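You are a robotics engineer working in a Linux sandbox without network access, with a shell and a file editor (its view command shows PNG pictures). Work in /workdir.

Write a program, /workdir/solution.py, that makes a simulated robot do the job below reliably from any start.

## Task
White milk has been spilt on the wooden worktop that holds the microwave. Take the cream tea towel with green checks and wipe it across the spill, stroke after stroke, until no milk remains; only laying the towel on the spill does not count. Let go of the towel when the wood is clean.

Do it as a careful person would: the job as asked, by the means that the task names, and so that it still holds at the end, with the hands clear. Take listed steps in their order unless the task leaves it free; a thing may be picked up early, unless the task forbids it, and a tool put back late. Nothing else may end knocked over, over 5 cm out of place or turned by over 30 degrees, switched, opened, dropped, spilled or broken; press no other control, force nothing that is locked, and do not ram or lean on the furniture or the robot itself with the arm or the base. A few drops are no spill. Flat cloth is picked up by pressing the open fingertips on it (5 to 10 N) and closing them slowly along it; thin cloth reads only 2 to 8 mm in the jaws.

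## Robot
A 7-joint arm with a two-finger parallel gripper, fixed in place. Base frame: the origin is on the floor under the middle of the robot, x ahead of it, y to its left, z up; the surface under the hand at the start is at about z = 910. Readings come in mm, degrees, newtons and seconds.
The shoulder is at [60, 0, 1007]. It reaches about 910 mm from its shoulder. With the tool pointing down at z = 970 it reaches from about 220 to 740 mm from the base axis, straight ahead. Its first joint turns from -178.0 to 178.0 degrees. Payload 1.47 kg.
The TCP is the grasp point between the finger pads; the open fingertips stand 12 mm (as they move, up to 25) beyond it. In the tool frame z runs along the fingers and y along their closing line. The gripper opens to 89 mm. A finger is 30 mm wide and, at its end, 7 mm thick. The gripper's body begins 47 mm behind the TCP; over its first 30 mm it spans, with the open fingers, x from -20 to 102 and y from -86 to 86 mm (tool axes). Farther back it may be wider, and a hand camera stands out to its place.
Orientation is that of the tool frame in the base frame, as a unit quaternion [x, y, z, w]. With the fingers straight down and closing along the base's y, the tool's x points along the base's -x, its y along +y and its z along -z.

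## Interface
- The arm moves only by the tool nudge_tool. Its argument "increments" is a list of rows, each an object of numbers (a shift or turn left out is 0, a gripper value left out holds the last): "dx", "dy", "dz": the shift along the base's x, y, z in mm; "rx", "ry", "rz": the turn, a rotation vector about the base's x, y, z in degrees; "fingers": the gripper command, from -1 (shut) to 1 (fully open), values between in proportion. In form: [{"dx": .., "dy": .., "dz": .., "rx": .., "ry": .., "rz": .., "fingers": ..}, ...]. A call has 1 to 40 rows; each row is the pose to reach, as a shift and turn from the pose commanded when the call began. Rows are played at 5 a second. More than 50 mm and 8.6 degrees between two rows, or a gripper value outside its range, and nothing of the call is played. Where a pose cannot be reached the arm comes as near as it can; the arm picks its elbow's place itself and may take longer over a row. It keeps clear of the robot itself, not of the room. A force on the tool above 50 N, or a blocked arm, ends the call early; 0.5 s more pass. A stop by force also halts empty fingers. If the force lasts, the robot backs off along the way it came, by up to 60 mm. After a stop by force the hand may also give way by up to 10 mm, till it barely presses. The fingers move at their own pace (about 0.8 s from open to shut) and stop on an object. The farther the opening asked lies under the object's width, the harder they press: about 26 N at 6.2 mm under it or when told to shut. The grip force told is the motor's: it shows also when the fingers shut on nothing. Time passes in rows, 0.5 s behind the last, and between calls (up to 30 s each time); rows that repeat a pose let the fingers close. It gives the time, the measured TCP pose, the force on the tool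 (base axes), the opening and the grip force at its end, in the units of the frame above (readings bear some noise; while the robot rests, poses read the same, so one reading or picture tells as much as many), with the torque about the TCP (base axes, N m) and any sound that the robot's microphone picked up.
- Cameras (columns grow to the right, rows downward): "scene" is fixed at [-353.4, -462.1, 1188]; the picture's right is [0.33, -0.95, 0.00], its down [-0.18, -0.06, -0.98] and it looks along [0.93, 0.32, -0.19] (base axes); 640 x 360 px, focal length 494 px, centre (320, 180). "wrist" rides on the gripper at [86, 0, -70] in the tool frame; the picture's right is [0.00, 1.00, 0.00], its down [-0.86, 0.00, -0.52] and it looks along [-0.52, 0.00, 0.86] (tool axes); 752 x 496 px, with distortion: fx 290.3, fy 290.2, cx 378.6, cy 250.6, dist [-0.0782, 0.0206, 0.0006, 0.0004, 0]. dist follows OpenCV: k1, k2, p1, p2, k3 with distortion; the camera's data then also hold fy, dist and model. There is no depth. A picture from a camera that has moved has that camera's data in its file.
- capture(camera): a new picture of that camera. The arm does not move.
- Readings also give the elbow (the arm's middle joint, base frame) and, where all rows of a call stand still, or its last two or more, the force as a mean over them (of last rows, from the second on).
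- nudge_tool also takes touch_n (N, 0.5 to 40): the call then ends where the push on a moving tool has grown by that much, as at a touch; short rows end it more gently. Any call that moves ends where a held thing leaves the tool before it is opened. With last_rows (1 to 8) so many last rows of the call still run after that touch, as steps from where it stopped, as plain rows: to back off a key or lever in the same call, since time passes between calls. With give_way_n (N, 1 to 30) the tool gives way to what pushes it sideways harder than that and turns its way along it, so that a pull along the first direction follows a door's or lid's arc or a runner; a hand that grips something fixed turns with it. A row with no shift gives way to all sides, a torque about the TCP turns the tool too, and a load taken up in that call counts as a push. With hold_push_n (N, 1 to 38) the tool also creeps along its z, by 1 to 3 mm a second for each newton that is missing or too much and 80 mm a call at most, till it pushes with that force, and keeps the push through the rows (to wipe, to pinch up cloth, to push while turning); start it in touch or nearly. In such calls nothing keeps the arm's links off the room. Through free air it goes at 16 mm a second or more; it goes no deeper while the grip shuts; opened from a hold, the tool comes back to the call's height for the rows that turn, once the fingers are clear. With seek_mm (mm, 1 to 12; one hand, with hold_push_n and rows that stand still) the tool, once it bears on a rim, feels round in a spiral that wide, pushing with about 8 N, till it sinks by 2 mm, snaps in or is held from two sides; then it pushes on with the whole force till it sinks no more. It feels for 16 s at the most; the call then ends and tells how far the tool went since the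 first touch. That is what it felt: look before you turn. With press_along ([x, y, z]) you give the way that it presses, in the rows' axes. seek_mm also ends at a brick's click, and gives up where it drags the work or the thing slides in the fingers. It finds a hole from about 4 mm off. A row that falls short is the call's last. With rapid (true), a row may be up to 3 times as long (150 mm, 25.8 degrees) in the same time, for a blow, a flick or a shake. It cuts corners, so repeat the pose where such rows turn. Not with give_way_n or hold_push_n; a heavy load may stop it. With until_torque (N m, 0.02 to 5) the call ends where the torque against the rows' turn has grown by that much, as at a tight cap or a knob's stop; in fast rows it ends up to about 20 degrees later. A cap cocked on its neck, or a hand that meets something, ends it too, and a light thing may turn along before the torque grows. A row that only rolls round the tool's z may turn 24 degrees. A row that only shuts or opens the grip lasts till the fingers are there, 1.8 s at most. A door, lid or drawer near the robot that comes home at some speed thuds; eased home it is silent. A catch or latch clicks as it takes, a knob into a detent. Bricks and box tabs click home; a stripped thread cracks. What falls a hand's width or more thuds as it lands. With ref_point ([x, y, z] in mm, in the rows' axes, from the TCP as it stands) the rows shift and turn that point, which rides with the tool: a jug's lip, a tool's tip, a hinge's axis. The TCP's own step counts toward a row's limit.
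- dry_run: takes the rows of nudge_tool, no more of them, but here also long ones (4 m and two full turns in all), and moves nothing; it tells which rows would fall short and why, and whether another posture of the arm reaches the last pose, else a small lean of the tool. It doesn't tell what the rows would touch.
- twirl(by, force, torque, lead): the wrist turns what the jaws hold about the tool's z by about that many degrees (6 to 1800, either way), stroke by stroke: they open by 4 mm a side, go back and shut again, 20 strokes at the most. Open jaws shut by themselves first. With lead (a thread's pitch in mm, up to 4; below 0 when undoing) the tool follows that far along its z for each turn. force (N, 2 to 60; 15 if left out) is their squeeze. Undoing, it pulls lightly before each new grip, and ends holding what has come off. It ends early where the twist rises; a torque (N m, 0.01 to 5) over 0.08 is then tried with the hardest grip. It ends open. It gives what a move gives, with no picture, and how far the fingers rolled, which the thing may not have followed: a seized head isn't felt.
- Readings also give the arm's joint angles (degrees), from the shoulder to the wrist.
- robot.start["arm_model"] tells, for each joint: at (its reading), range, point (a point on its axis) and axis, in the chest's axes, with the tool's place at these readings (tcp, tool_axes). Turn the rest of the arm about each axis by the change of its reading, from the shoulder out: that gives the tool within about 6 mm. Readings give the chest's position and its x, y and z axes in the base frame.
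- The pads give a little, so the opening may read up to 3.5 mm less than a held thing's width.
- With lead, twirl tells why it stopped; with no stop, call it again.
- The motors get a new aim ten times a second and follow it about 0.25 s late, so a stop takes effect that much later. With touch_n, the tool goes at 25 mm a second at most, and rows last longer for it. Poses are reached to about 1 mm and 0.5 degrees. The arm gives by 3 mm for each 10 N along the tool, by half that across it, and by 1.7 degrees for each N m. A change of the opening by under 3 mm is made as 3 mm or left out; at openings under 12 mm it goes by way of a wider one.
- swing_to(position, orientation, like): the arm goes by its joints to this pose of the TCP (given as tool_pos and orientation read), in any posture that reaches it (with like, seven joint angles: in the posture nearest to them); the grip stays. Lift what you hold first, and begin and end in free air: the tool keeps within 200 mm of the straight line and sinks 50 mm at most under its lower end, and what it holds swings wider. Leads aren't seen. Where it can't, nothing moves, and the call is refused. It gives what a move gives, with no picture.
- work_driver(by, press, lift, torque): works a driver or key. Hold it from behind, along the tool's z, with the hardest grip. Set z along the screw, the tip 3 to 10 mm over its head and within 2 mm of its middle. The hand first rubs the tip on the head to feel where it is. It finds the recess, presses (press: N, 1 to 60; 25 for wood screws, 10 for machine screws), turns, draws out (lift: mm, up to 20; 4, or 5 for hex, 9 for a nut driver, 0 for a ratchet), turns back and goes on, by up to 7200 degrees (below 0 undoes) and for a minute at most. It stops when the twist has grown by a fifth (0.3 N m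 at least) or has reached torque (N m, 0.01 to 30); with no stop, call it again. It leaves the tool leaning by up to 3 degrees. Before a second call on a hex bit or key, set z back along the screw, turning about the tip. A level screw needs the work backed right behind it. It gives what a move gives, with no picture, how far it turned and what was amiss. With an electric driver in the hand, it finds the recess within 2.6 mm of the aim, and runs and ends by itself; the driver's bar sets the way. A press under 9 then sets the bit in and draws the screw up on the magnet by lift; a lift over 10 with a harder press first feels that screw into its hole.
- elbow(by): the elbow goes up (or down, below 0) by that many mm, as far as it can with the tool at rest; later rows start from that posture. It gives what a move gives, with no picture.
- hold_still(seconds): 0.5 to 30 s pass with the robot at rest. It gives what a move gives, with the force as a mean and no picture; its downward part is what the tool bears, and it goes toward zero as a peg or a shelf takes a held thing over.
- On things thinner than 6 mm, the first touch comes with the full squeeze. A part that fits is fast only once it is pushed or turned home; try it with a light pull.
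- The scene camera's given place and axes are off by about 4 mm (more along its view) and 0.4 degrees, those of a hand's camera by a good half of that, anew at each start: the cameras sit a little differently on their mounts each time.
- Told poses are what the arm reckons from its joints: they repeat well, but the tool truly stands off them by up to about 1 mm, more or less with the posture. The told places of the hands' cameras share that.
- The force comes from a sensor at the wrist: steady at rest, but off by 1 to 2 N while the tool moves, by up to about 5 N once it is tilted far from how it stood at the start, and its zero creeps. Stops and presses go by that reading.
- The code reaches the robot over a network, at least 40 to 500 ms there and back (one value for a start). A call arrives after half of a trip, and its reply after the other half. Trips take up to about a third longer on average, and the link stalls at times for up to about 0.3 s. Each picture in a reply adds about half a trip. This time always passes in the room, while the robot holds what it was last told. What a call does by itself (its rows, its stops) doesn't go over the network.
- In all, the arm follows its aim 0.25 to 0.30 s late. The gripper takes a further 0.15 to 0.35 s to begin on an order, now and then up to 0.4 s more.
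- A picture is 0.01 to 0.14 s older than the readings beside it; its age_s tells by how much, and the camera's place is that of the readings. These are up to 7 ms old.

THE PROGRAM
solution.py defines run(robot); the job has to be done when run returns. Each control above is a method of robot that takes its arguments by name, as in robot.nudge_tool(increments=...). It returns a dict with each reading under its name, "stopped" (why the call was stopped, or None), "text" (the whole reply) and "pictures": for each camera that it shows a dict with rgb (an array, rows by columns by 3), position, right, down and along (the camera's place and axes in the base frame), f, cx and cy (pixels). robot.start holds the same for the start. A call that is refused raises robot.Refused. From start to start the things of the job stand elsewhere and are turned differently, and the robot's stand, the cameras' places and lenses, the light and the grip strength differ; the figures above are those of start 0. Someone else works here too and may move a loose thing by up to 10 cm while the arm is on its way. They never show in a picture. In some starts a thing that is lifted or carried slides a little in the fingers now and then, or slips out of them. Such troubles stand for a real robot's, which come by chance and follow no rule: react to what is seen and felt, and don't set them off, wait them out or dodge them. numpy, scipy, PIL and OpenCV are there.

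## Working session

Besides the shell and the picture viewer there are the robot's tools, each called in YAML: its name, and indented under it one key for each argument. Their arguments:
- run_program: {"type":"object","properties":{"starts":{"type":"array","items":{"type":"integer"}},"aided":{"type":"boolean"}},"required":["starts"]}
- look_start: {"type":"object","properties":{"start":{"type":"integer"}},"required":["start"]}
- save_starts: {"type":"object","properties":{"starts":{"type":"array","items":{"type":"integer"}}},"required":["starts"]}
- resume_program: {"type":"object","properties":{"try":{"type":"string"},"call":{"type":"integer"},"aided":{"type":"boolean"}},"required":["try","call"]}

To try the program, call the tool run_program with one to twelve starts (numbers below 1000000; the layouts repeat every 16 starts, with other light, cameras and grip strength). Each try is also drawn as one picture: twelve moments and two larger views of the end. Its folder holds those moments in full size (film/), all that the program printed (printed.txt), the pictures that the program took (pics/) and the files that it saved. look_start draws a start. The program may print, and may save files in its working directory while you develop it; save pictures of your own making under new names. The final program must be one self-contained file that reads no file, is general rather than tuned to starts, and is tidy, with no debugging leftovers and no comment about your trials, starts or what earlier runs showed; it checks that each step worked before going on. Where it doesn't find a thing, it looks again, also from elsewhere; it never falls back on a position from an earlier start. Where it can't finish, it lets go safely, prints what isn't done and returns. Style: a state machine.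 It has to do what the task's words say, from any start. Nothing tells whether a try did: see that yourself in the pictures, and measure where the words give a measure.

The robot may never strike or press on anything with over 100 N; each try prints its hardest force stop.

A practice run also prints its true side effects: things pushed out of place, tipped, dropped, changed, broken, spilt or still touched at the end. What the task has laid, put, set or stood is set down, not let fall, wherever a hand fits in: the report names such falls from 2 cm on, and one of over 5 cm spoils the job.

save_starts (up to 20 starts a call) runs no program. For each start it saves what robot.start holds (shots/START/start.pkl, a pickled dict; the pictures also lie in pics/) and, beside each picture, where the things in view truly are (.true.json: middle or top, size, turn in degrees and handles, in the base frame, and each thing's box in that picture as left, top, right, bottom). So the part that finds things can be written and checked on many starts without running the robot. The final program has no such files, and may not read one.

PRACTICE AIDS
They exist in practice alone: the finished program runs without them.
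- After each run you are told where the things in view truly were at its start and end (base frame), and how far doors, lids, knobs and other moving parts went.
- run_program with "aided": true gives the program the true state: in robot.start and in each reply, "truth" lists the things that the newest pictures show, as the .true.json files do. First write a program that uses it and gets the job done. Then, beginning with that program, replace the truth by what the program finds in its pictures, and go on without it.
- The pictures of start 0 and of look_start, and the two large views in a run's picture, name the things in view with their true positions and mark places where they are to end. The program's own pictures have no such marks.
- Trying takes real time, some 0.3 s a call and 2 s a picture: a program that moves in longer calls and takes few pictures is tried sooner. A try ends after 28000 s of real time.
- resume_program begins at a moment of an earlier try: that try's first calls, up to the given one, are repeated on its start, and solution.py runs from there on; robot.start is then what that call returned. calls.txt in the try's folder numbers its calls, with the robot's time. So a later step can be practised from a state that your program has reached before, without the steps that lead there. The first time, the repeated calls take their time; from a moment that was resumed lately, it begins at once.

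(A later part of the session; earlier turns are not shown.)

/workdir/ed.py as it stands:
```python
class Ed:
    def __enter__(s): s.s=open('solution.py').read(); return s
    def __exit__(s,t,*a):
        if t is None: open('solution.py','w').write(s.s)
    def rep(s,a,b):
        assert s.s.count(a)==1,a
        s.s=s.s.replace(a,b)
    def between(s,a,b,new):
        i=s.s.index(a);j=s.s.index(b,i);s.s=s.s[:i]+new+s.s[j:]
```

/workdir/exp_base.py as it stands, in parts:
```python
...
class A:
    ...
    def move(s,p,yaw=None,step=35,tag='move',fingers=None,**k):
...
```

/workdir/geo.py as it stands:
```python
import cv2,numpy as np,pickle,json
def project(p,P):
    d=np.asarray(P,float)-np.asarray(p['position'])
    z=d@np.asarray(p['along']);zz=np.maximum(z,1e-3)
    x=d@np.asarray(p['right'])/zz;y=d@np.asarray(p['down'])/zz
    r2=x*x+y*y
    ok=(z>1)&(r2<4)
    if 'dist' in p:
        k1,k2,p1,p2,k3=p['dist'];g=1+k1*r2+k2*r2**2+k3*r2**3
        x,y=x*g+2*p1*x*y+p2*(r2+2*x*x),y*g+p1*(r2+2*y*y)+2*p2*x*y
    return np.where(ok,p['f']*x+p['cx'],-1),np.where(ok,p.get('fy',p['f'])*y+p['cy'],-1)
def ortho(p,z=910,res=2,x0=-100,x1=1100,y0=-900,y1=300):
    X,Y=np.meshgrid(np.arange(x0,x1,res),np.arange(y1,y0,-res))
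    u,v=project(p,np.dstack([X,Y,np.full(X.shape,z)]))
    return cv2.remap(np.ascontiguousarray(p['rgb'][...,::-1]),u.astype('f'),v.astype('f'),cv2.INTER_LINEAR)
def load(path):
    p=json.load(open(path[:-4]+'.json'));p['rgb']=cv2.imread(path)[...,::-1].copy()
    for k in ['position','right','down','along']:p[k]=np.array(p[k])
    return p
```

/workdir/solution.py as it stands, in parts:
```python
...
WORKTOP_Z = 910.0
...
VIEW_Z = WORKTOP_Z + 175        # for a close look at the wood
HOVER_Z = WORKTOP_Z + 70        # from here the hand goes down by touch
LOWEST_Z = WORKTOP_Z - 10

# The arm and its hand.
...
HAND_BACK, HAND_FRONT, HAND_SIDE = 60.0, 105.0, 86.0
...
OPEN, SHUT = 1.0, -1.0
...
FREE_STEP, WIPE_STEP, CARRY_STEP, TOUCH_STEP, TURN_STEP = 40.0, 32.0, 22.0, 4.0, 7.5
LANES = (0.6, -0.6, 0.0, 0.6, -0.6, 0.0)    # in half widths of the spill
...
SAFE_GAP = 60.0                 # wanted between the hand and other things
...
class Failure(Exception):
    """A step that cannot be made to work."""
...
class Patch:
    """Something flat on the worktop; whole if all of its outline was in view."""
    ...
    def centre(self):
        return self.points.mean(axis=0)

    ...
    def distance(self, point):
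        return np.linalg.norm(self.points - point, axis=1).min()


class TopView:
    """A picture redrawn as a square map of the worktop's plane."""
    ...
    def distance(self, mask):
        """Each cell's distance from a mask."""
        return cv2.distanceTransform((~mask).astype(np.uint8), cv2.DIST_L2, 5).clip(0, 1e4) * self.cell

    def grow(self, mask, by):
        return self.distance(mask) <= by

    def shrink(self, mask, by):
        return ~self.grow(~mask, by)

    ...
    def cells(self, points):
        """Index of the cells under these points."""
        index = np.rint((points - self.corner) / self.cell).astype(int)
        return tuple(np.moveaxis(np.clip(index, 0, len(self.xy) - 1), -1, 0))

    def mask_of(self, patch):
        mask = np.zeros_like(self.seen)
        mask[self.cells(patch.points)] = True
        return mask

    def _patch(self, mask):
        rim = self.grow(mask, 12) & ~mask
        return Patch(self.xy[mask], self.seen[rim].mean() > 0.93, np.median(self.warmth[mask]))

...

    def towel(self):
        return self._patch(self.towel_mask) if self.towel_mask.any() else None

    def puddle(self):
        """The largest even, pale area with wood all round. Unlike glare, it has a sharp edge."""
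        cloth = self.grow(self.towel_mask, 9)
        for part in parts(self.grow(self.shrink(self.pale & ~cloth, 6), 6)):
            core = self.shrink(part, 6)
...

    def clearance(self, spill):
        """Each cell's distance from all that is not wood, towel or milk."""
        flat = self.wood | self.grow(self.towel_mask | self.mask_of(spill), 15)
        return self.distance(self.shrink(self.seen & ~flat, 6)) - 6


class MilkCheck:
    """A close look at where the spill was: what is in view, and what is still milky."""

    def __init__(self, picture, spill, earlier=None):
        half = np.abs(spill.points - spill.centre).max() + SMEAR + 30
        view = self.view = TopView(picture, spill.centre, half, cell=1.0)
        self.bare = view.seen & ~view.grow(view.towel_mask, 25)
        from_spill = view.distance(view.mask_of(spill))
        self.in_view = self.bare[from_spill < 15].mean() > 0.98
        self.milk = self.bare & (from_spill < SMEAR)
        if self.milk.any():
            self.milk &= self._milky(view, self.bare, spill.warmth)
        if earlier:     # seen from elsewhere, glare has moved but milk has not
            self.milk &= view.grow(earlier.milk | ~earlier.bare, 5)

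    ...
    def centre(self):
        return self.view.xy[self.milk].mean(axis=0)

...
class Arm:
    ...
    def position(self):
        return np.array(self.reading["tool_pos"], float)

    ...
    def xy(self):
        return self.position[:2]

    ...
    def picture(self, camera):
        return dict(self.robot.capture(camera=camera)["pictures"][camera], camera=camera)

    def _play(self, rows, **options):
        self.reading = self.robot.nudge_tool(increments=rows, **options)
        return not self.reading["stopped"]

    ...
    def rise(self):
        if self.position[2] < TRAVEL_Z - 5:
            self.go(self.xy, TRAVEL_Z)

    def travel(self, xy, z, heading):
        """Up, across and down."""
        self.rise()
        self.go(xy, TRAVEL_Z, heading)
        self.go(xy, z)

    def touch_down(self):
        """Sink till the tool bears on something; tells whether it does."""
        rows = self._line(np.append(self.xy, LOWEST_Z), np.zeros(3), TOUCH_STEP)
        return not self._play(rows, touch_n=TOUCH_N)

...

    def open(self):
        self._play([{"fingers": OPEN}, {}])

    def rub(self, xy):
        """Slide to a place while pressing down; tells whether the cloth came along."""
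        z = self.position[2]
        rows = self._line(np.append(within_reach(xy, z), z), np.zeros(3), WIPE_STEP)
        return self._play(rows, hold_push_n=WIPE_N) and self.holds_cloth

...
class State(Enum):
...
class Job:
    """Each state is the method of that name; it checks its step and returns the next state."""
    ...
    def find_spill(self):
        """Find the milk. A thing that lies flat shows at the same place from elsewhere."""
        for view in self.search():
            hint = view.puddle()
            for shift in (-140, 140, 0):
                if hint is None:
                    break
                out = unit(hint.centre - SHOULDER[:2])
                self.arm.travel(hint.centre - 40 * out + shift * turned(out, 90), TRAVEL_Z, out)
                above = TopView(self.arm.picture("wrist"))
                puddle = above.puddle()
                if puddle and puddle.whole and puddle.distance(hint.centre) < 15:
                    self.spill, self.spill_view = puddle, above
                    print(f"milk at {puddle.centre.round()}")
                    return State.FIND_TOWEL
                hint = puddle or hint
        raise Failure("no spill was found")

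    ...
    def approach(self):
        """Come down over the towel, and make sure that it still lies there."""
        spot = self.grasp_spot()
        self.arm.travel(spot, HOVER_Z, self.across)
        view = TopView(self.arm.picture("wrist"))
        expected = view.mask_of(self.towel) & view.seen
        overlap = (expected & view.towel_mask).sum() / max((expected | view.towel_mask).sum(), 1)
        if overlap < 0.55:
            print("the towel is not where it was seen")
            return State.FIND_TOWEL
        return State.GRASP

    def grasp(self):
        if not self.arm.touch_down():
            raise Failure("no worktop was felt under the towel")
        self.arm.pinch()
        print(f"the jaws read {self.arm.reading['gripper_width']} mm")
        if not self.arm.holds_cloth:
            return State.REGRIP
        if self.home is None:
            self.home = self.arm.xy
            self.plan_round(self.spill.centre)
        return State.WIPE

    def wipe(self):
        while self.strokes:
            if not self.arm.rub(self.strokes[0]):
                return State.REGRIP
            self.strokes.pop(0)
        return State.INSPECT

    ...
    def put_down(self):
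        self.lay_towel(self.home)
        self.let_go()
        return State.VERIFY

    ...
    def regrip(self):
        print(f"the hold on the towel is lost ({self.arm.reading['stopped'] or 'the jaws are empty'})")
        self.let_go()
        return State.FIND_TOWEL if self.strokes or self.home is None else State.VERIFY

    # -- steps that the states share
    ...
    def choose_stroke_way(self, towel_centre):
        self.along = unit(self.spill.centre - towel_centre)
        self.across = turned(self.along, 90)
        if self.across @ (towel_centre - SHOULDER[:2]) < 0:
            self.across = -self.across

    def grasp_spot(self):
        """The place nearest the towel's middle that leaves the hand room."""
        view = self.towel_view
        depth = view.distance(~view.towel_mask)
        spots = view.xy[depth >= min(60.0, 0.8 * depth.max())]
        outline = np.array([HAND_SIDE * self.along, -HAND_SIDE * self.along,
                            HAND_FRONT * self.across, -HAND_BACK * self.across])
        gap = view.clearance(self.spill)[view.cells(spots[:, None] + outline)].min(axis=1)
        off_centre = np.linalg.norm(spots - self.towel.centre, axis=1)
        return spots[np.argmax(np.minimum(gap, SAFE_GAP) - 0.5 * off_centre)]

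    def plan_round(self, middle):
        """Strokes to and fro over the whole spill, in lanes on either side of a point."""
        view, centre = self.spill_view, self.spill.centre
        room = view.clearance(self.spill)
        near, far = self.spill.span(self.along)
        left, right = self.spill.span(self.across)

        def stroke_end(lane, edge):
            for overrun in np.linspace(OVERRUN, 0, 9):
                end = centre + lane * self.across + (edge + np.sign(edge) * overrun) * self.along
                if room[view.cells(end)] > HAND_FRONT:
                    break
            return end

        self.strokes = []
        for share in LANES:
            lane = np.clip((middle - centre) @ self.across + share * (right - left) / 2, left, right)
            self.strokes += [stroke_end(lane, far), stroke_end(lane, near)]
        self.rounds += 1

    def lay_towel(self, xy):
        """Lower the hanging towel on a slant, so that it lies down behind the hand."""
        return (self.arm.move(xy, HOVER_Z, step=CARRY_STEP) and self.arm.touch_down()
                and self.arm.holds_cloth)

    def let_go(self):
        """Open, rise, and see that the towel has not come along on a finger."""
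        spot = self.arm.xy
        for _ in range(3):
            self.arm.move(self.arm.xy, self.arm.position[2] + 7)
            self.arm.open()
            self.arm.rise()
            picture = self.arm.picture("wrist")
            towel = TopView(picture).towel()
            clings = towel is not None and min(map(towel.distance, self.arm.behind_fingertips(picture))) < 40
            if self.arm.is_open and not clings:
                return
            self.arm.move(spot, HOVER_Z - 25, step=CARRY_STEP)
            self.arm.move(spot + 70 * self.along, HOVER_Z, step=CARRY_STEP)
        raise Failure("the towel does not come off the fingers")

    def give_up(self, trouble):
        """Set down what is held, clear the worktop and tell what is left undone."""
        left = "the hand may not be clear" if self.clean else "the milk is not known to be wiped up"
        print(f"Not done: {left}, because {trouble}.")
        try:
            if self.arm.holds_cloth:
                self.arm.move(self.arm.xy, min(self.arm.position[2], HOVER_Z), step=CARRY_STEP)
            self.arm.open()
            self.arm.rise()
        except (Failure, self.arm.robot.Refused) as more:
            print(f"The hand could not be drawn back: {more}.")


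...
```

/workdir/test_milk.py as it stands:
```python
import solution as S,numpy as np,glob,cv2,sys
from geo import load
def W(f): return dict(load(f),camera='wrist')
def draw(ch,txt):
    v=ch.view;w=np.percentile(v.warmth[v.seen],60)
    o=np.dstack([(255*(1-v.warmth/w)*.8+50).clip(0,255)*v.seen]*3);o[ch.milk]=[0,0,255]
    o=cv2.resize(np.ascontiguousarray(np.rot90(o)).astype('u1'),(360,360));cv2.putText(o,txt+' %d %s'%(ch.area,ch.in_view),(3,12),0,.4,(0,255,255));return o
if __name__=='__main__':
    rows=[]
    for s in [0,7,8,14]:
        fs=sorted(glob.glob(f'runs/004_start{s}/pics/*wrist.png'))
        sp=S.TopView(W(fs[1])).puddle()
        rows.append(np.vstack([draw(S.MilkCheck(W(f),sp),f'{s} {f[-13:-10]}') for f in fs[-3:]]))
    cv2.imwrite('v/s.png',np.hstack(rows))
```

```bash
cd /workdir && cat > t46.py <<'E'
from test_milk import *
d='runs/008_start46/pics/'
sp=S.TopView(W(d+'005_wrist.png')).puddle()
cols=[]
for a in ['035','037','061','063','075']:
    ch=S.MilkCheck(W(d+a+'_wrist.png'),sp)
    v=ch.view
    o=v.rgb[...,::-1].copy(); o[~ch.bare]*=.5; o[v.towel_mask,1]+=60; o[ch.milk]=[0,0,255]
    g=np.dstack([(v.green*2000).clip(0,255)]*3); g[v.wood,2]=150
    f=lambda o:cv2.resize(np.ascontiguousarray(np.rot90(o.clip(0,255))).astype('u1'),(360,360))
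    cols.append(np.vstack([draw(ch,a),f(o),f(g)]))
cv2.imwrite('v/s.png',np.hstack(cols))
E
python3 t46.py
```

```text
(no output)
```

View /workdir/v/s.png

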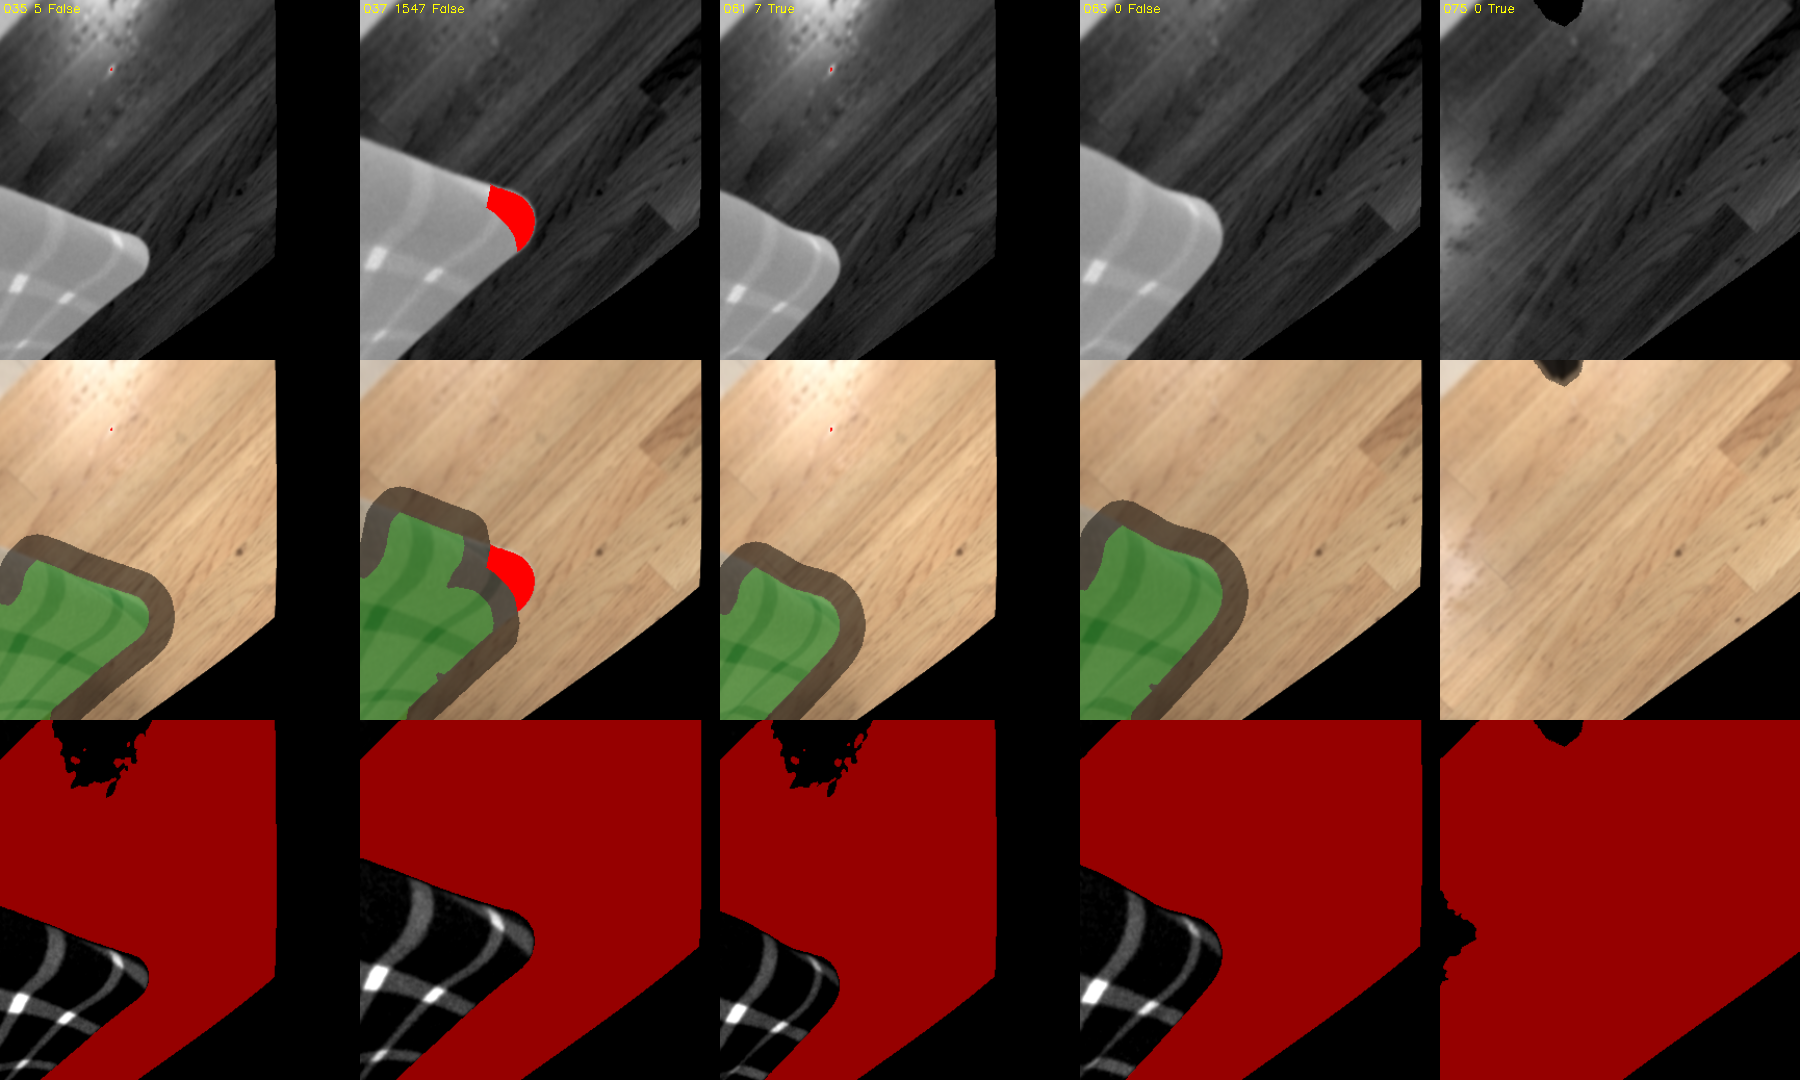

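```bash
cd /workdir && cat > e9.py <<'E'
from ed import Ed
with Ed() as e:
    e.rep('''    def towel(self):
        return self._patch(self.towel_mask) if self.towel_mask.any() else None
''','''    def towel(self):
        return self._patch(self.towel_mask) if self.towel_mask.any() else None

    def towel_with_folds(self):
        """The towel and the plain folds that join it, which look large from close by."""
        return ndimage.binary_propagation(self.towel_mask, mask=~self.wood & self.grow(self.towel_mask, 80))
''')
    e.between('    def clearance(self, spill):','class MilkCheck','''    def clearance(self, harmless):
        """Each cell's distance from all that is not wood, towel or marked as harmless."""
        flat = self.wood | self.grow(self.towel_mask | harmless, 15)
        return self.distance(self.shrink(self.seen & ~flat, 6)) - 6


''')
    e.rep('view.seen & ~view.grow(view.towel_mask, 25)','view.seen & ~view.grow(view.towel_with_folds(), 15)')
    e.rep('''    def open(self):
        self._play([{"fingers": OPEN}, {}])
''','''    def release(self):
        """Lower what is held till it lies, take the pressure off and open."""
        if self.holds_cloth and self.position[2] > LIFTED_Z:
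            self.move(self.xy, min(self.position[2], HOVER_Z), step=CARRY_STEP)
            self.touch_down()
        self.move(self.xy, self.position[2] + 7)
        self._play([{"fingers": OPEN}, {}])
''')
    e.rep('''LOWEST_Z = WORKTOP_Z - 10
''','''LIFTED_Z = WORKTOP_Z + 45       # above this a held towel hangs
LOWEST_Z = WORKTOP_Z - 10
''')
    e.rep('''        spot = self.grasp_spot()
        self.arm.travel(spot, HOVER_Z, self.across)
''','''        view = self.towel_view
        depth = view.distance(~view.towel_mask)
        spots = view.xy[depth >= min(60.0, 0.8 * depth.max())]
        spot = self.roomy_spot(spots, self.towel.centre, view, view.mask_of(self.spill))
        self.arm.travel(spot, HOVER_Z, self.across)
''')
    e.rep('''        print(f"the jaws read {self.arm.reading['gripper_width']} mm")
''','')
    e.rep('''            if not self.arm.rub(self.strokes[0]):
                return State.REGRIP
            self.strokes.pop(0)
''','''            if not self.arm.rub(self.strokes.pop(0)):
                return State.REGRIP
''')
    e.rep('''        self.lay_towel(self.home)
        self.let_go()
''','''        """Lay the towel back where it was, or as near as there is room."""
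        view = TopView(self.arm.picture("wrist"))
        spots = np.linspace(self.home, self.arm.xy, 10)
        if not self.lay_towel(self.roomy_spot(spots, self.home, view, view.towel_with_folds())):
            return State.REGRIP
        self.let_go()
''')
    e.rep('''        return State.FIND_TOWEL if self.strokes or self.home is None else State.VERIFY
''','''        return State.FIND_TOWEL
''')
    e.between('    def grasp_spot(self):','    def plan_round','''    def roomy_spot(self, spots, wanted, view, harmless):
        """Of these spots, the nearest to the wanted one that leaves the hand room."""
        outline = np.array([HAND_SIDE * self.along, -HAND_SIDE * self.along,
                            HAND_FRONT * self.across, -HAND_BACK * self.across])
        gap = view.clearance(harmless)[view.cells(spots[:, None] + outline)].min(axis=1)
        detour = np.linalg.norm(spots - wanted, axis=1)
        return spots[np.argmax(np.minimum(gap, SAFE_GAP) - 0.5 * detour)]

''')
    e.rep('room = view.clearance(self.spill)','room = view.clearance(view.mask_of(self.spill))')
    e.rep('''            self.arm.move(self.arm.xy, self.arm.position[2] + 7)
            self.arm.open()
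            self.arm.rise()
            picture''','''            self.arm.release()
            self.arm.rise()
            picture''')
    e.rep('''            if self.arm.holds_cloth:
                self.arm.move(self.arm.xy, min(self.arm.position[2], HOVER_Z), step=CARRY_STEP)
            self.arm.open()
''','''            self.arm.release()
''')
E
python3 e9.py && cat > t9.py <<'E'
from test_milk import *
import pickle
from scipy.spatial.transform import Rotation as R
print('max start tilt',max(np.degrees(np.arccos(-R.from_quat(pickle.load(open(f,'rb'))['orientation']).apply([0,0,1])[2])) for f in glob.glob('shots/*/start.pkl')))
class Rb: start={'tool_pos':[300,-400,1100]}
tiles=[]
for d in sorted(glob.glob('runs/008_start*')):
    fs=sorted(glob.glob(d+'/pics/*wrist.png'));ps=[W(f) for f in fs]
    zs=[p['position'][2]-70 for p in ps]
    ih=int(np.argmin(zs))
    j=S.Job(Rb)
    for p in ps[2:ih]:
        j.spill=S.TopView(p).puddle()
        if j.spill and j.spill.whole: break
    v=S.TopView(ps[ih-1]);j.towel=v.towel();j.choose_stroke_way(j.towel.centre)
    view=S.TopView(ps[ih]);ex=view.mask_of(j.towel)&view.seen
    iou=(ex&view.towel_mask).sum()/(ex|view.towel_mask).sum()
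    sh=[]
    for dv in [j.along,-j.along,j.across,-j.across]:
        for m in (40,70):
            t=S.Patch(j.towel.points+np.round(dv*m/3)*3,True,0);ex=view.mask_of(t)&view.seen
            sh.append(round((ex&view.towel_mask).sum()/(ex|view.towel_mask).sum(),2))
    home=ps[ih]['position'][:2]-86*j.across
    out=[]
    for p,z in list(zip(ps,zs))[ih+1:]:
        c=S.MilkCheck(p,j.spill)
        s=f'z{z:.0f} {c.area:.0f} {c.in_view}'
        if abs(z-1085)<8 or abs(z-1145)<8:
            view=S.TopView(p);xy=p['position'][:2]-86*j.across
            sp=j.roomy_spot(np.linspace(home,xy,10),home,view,view.towel_with_folds())
            s+=f' shift {np.linalg.norm(sp-home):.0f}'
            o=view.rgb[...,::-1].copy()*view.seen[...,None];o[view.clearance(view.towel_with_folds())<=0,:2]*=.4
            for q,col in ((home,(255,0,0)),(sp,(0,255,0)),(home-86*j.along,(255,0,255))):
                a,b=view.cells(q);o[a-1:a+2,b-1:b+2]=col
            a,b=view.cells(home);tile=cv2.resize(np.ascontiguousarray(np.rot90(o[a-100:a+100,b-100:b+100].clip(0,255))).astype('u1'),(400,400))
        out.append(s)
    tiles.append(tile)
    print(d[9:],'iou %.2f'%iou,[float(x) for x in sh],out)
cv2.imwrite('v/s.png',np.vstack([np.hstack(tiles[i:i+4]) for i in (0,4,8)]))
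E
python3 t9.py
```

```text
max start tilt 0.25623408856867746
start10 iou 0.93 [0.71, 0.56, 0.63, 0.44, 0.81, 0.7, 0.79, 0.65] ['z1085 0 True shift 0', 'z1191 0 True', 'z1115 0 True']
start11 iou 0.93 [0.71, 0.53, 0.67, 0.47, 0.8, 0.69, 0.77, 0.62] ['z1082 214 True shift 0', 'z1145 0 True shift 0', 'z1191 0 True', 'z1114 0 True']
start19 iou 0.92 [0.7, 0.53, 0.63, 0.44, 0.83, 0.71, 0.77, 0.63] ['z1086 0 True shift 0', 'z1189 0 True', 'z1114 0 True']
start23 iou 0.93 [0.7, 0.55, 0.62, 0.44, 0.8, 0.69, 0.75, 0.61] ['z1082 0 True shift 0', 'z1190 0 True', 'z1114 0 True']
start3 iou 0.92 [0.73, 0.56, 0.67, 0.49, 0.79, 0.68, 0.82, 0.69] ['z1085 17 True shift 0', 'z1145 0 True shift 0', 'z1190 0 True', 'z1114 0 True']
start31 iou 0.93 [0.73, 0.56, 0.65, 0.46, 0.79, 0.68, 0.8, 0.66] ['z1084 0 True shift 0', 'z1191 0 True', 'z1114 0 True']
start37 iou 0.93 [0.74, 0.57, 0.64, 0.46, 0.79, 0.68, 0.8, 0.65] ['z1081 0 True shift 0', 'z1191 0 True', 'z1115 0 True']
start42 iou 0.92 [0.74, 0.58, 0.64, 0.46, 0.8, 0.69, 0.8, 0.67] ['z1085 0 True shift 0', 'z1190 0 True', 'z1114 0 True']
start46 iou 0.93 [0.73, 0.57, 0.65, 0.46, 0.82, 0.7, 0.78, 0.65] ['z1082 5 False shift 11', 'z1144 0 False shift 11', 'z1082 7 True shift 11', 'z1144 0 False shift 11', 'z1190 0 True', 'z1114 0 True']
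start55 iou 0.94 [0.73, 0.56, 0.65, 0.46, 0.81, 0.69, 0.77, 0.63] ['z1081 12 True shift 0', 'z1145 0 True shift 0', 'z1190 0 True', 'z1114 0 True']
start8 iou 0.93 [0.72, 0.57, 0.64, 0.45, 0.8, 0.69, 0.8, 0.66] ['z1085 127 True shift 0', 'z1145 0 True shift 40', 'z1190 0 True', 'z1115 0 True']
start9 iou 0.92 [0.73, 0.56, 0.66, 0.48, 0.81, 0.69, 0.81, 0.67] ['z1086 0 True shift 0', 'z1191 0 True', 'z1114 0 True']
```

View /workdir/v/s.png

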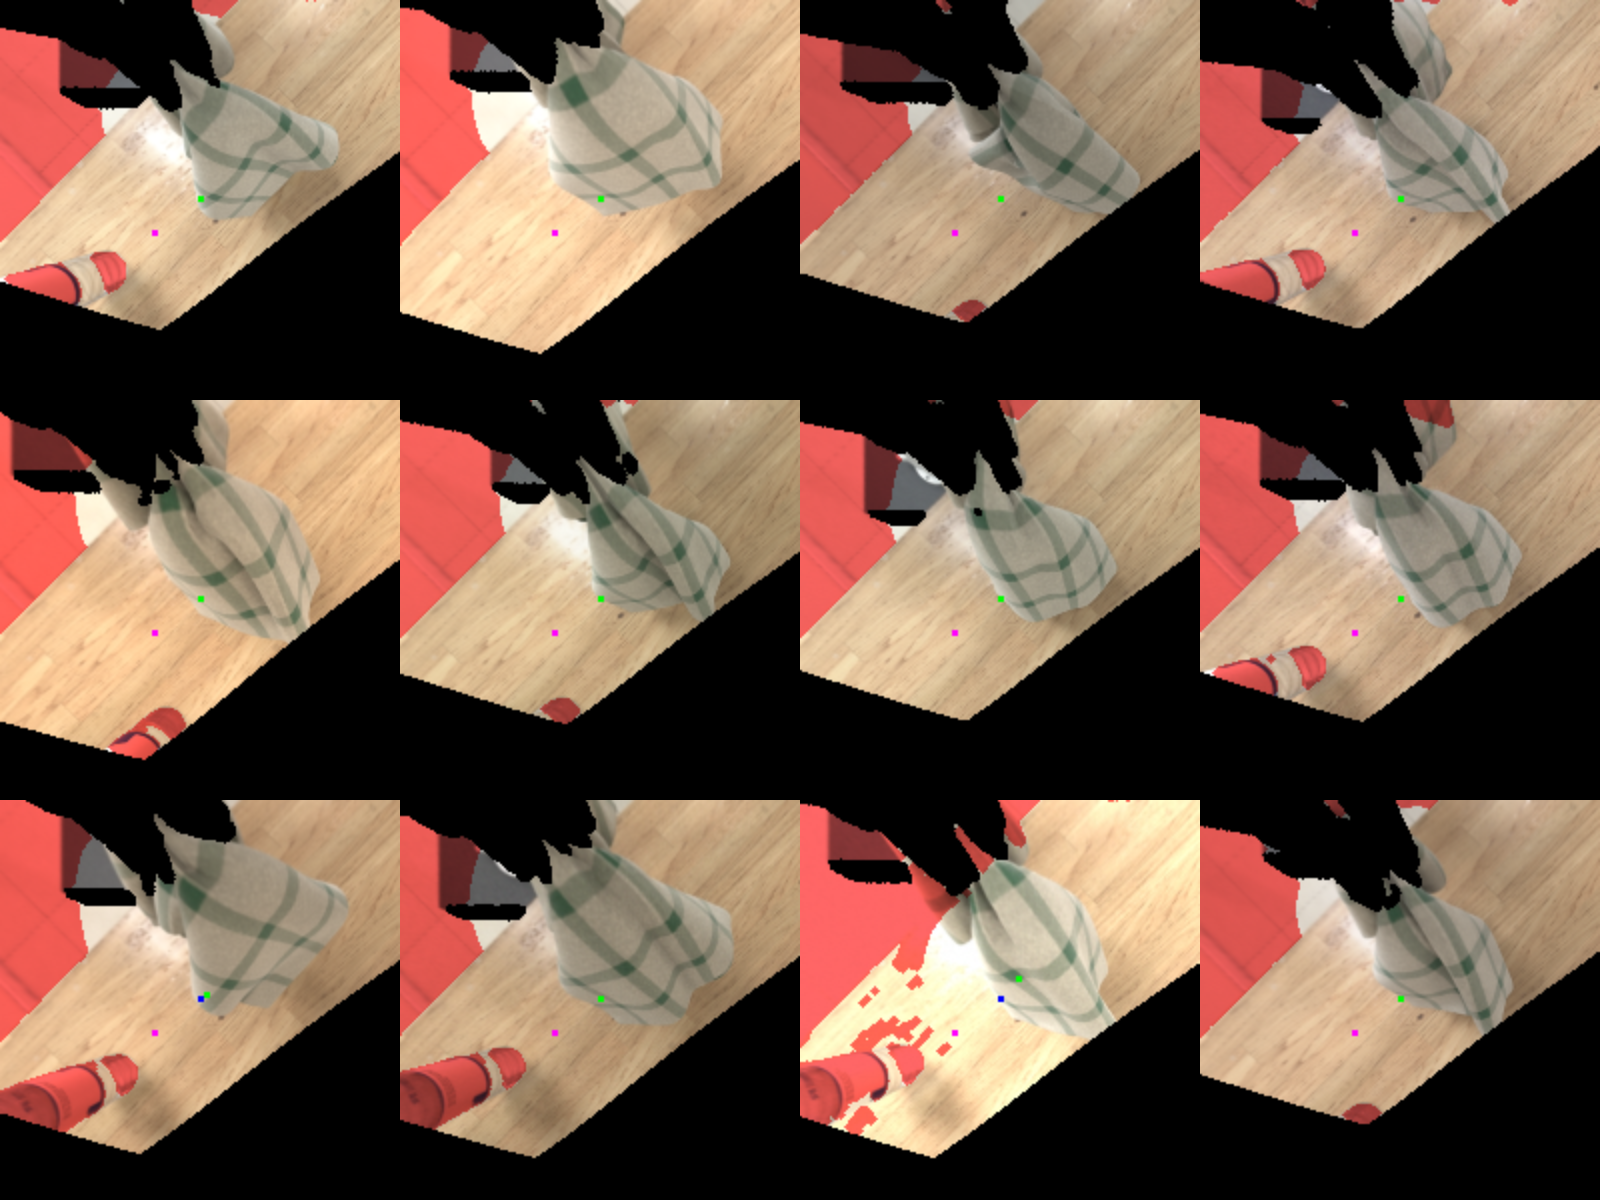

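```bash
cd /workdir && sed -i 's/if overlap < 0.55:/if overlap < 0.7:/' solution.py && cp solution.py solution_clean.py && cat > faults.py <<'E'

# ---- fault injection (temporary)
def run(robot):
    global LANES
    key = np.array(robot.start["pictures"]["scene"]["position"], float)
    key = np.r_[key, robot.start["tool_pos"]]
    name = min(TABLE, key=lambda t: np.abs(np.array(t[0]) - key).sum())[1]
    print("SCENARIO", name)
    job = Job(robot)
    arm = job.arm
    n = Counter()
    play = arm._play
    def logged(rows, **k):
        ok = play(rows, **k)
        r = arm.reading
        print("      ", r["clock"], r["tool_pos"], r["contact_force"], "w", r["gripper_width"], list(k), r["stopped"] or "")
        return ok
    arm._play = logged
    def lose(lift):
        arm._play([{"dz": 7.0}, {"dz": 7.0, "fingers": 0.0}, {"dz": 7.0}])
        if lift:
            arm.move(arm.xy, arm.position[2] + lift)
        arm._play([{"fingers": -1.0}, {}])
    rub, move, pinch, search = arm.rub, arm.move, arm.pinch, job.search
    if name.startswith("slip_wipe"):
        def f(xy):
            ok = rub(xy)
            n["rub"] += 1
            if n["rub"] == int(name[9:]):
                lose(90)
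                return arm.holds_cloth
            return ok
        arm.rub = f
    if name == "slip_lift":
        def f(xy, z, heading=None, step=FREE_STEP):
            ok = move(xy, z, heading, step)
            if z == VIEW_Z and arm.holds_cloth and n["l"] < 1:
                n["l"] += 1
                lose(0)
            return ok
        arm.move = f
    if name == "miss":
        def f():
            n["p"] += 1
            if n["p"] == 1:
                arm.move(arm.xy, arm.position[2] + 40)
                arm._play([{"fingers": -1.0}, {}])
            else:
                pinch()
        arm.pinch = f
    if name in ("few", "few_verify"):
        plan = job.plan_round
        def f(m):
            plan(m)
            if job.rounds == 1:
                job.strokes = job.strokes[:2]
        job.plan_round = f
        if name == "few_verify":
            inspect = job.inspect
            def g():
                if job.rounds == 1:
                    job.rounds = 10
                    s = inspect()
                    job.rounds = 1
                    return s
                return inspect()
            job.inspect = g
    if name == "search":
        def f():
            n["s"] += 1
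            for i, v in enumerate(search()):
                p, t = v.puddle(), v.towel()
                print("view", i, p and p.centre.round(), t and t.centre.round())
                if n["s"] > 1 or i >= 10:
                    yield v
        job.search = f
    if name == "moved":
        approach = job.approach
        def f():
            n["a"] += 1
            if n["a"] == 1:
                d = 85 * job.along
                job.towel.points = job.towel.points + d
                job.towel_view.xy = job.towel_view.xy + d
                job.towel_view.corner = job.towel_view.corner + d
            return approach()
        job.approach = f
    if name.startswith("late"):
        grasp = job.grasp
        def f():
            n["g"] += 1
            if n["g"] == 1:
                arm.move(arm.xy + (85 * job.along if name == "late_a" else -100 * job.across), HOVER_Z)
            return grasp()
        job.grasp = f
    if name == "give_up":
        plan = job.plan_round
        def f(m):
            plan(m)
            job.strokes = []
        job.plan_round = f
        def g(xy):
            raise Failure("a fault was injected")
        job.lay_towel = g
    job.run()
E
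cat > mkfault.py <<'E'
import sys,pickle,numpy as np
T=[]
for a in sys.argv[1:]:
    s,name=a.split(':');st=pickle.load(open(f'shots/{s}/start.pkl','rb'))
    T.append(([float(x) for x in np.r_[st['pictures']['scene']['position'],st['tool_pos']]],name))
src=open('solution_clean.py').read().replace('        if overlap < ','        print("overlap",overlap)\n        if overlap < ')
open('solution.py','w').write(src+f'\nTABLE={T}\n'+open('faults.py').read())
E
python3 mkfault.py 16:slip_wipe1 17:slip_wipe4 18:slip_lift 24:slip_lift 20:miss 21:few 22:few_verify 26:search 27:moved 28:late_a 29:late_b 30:give_up && python3 -c "import solution"
```

```text
(no output)
```

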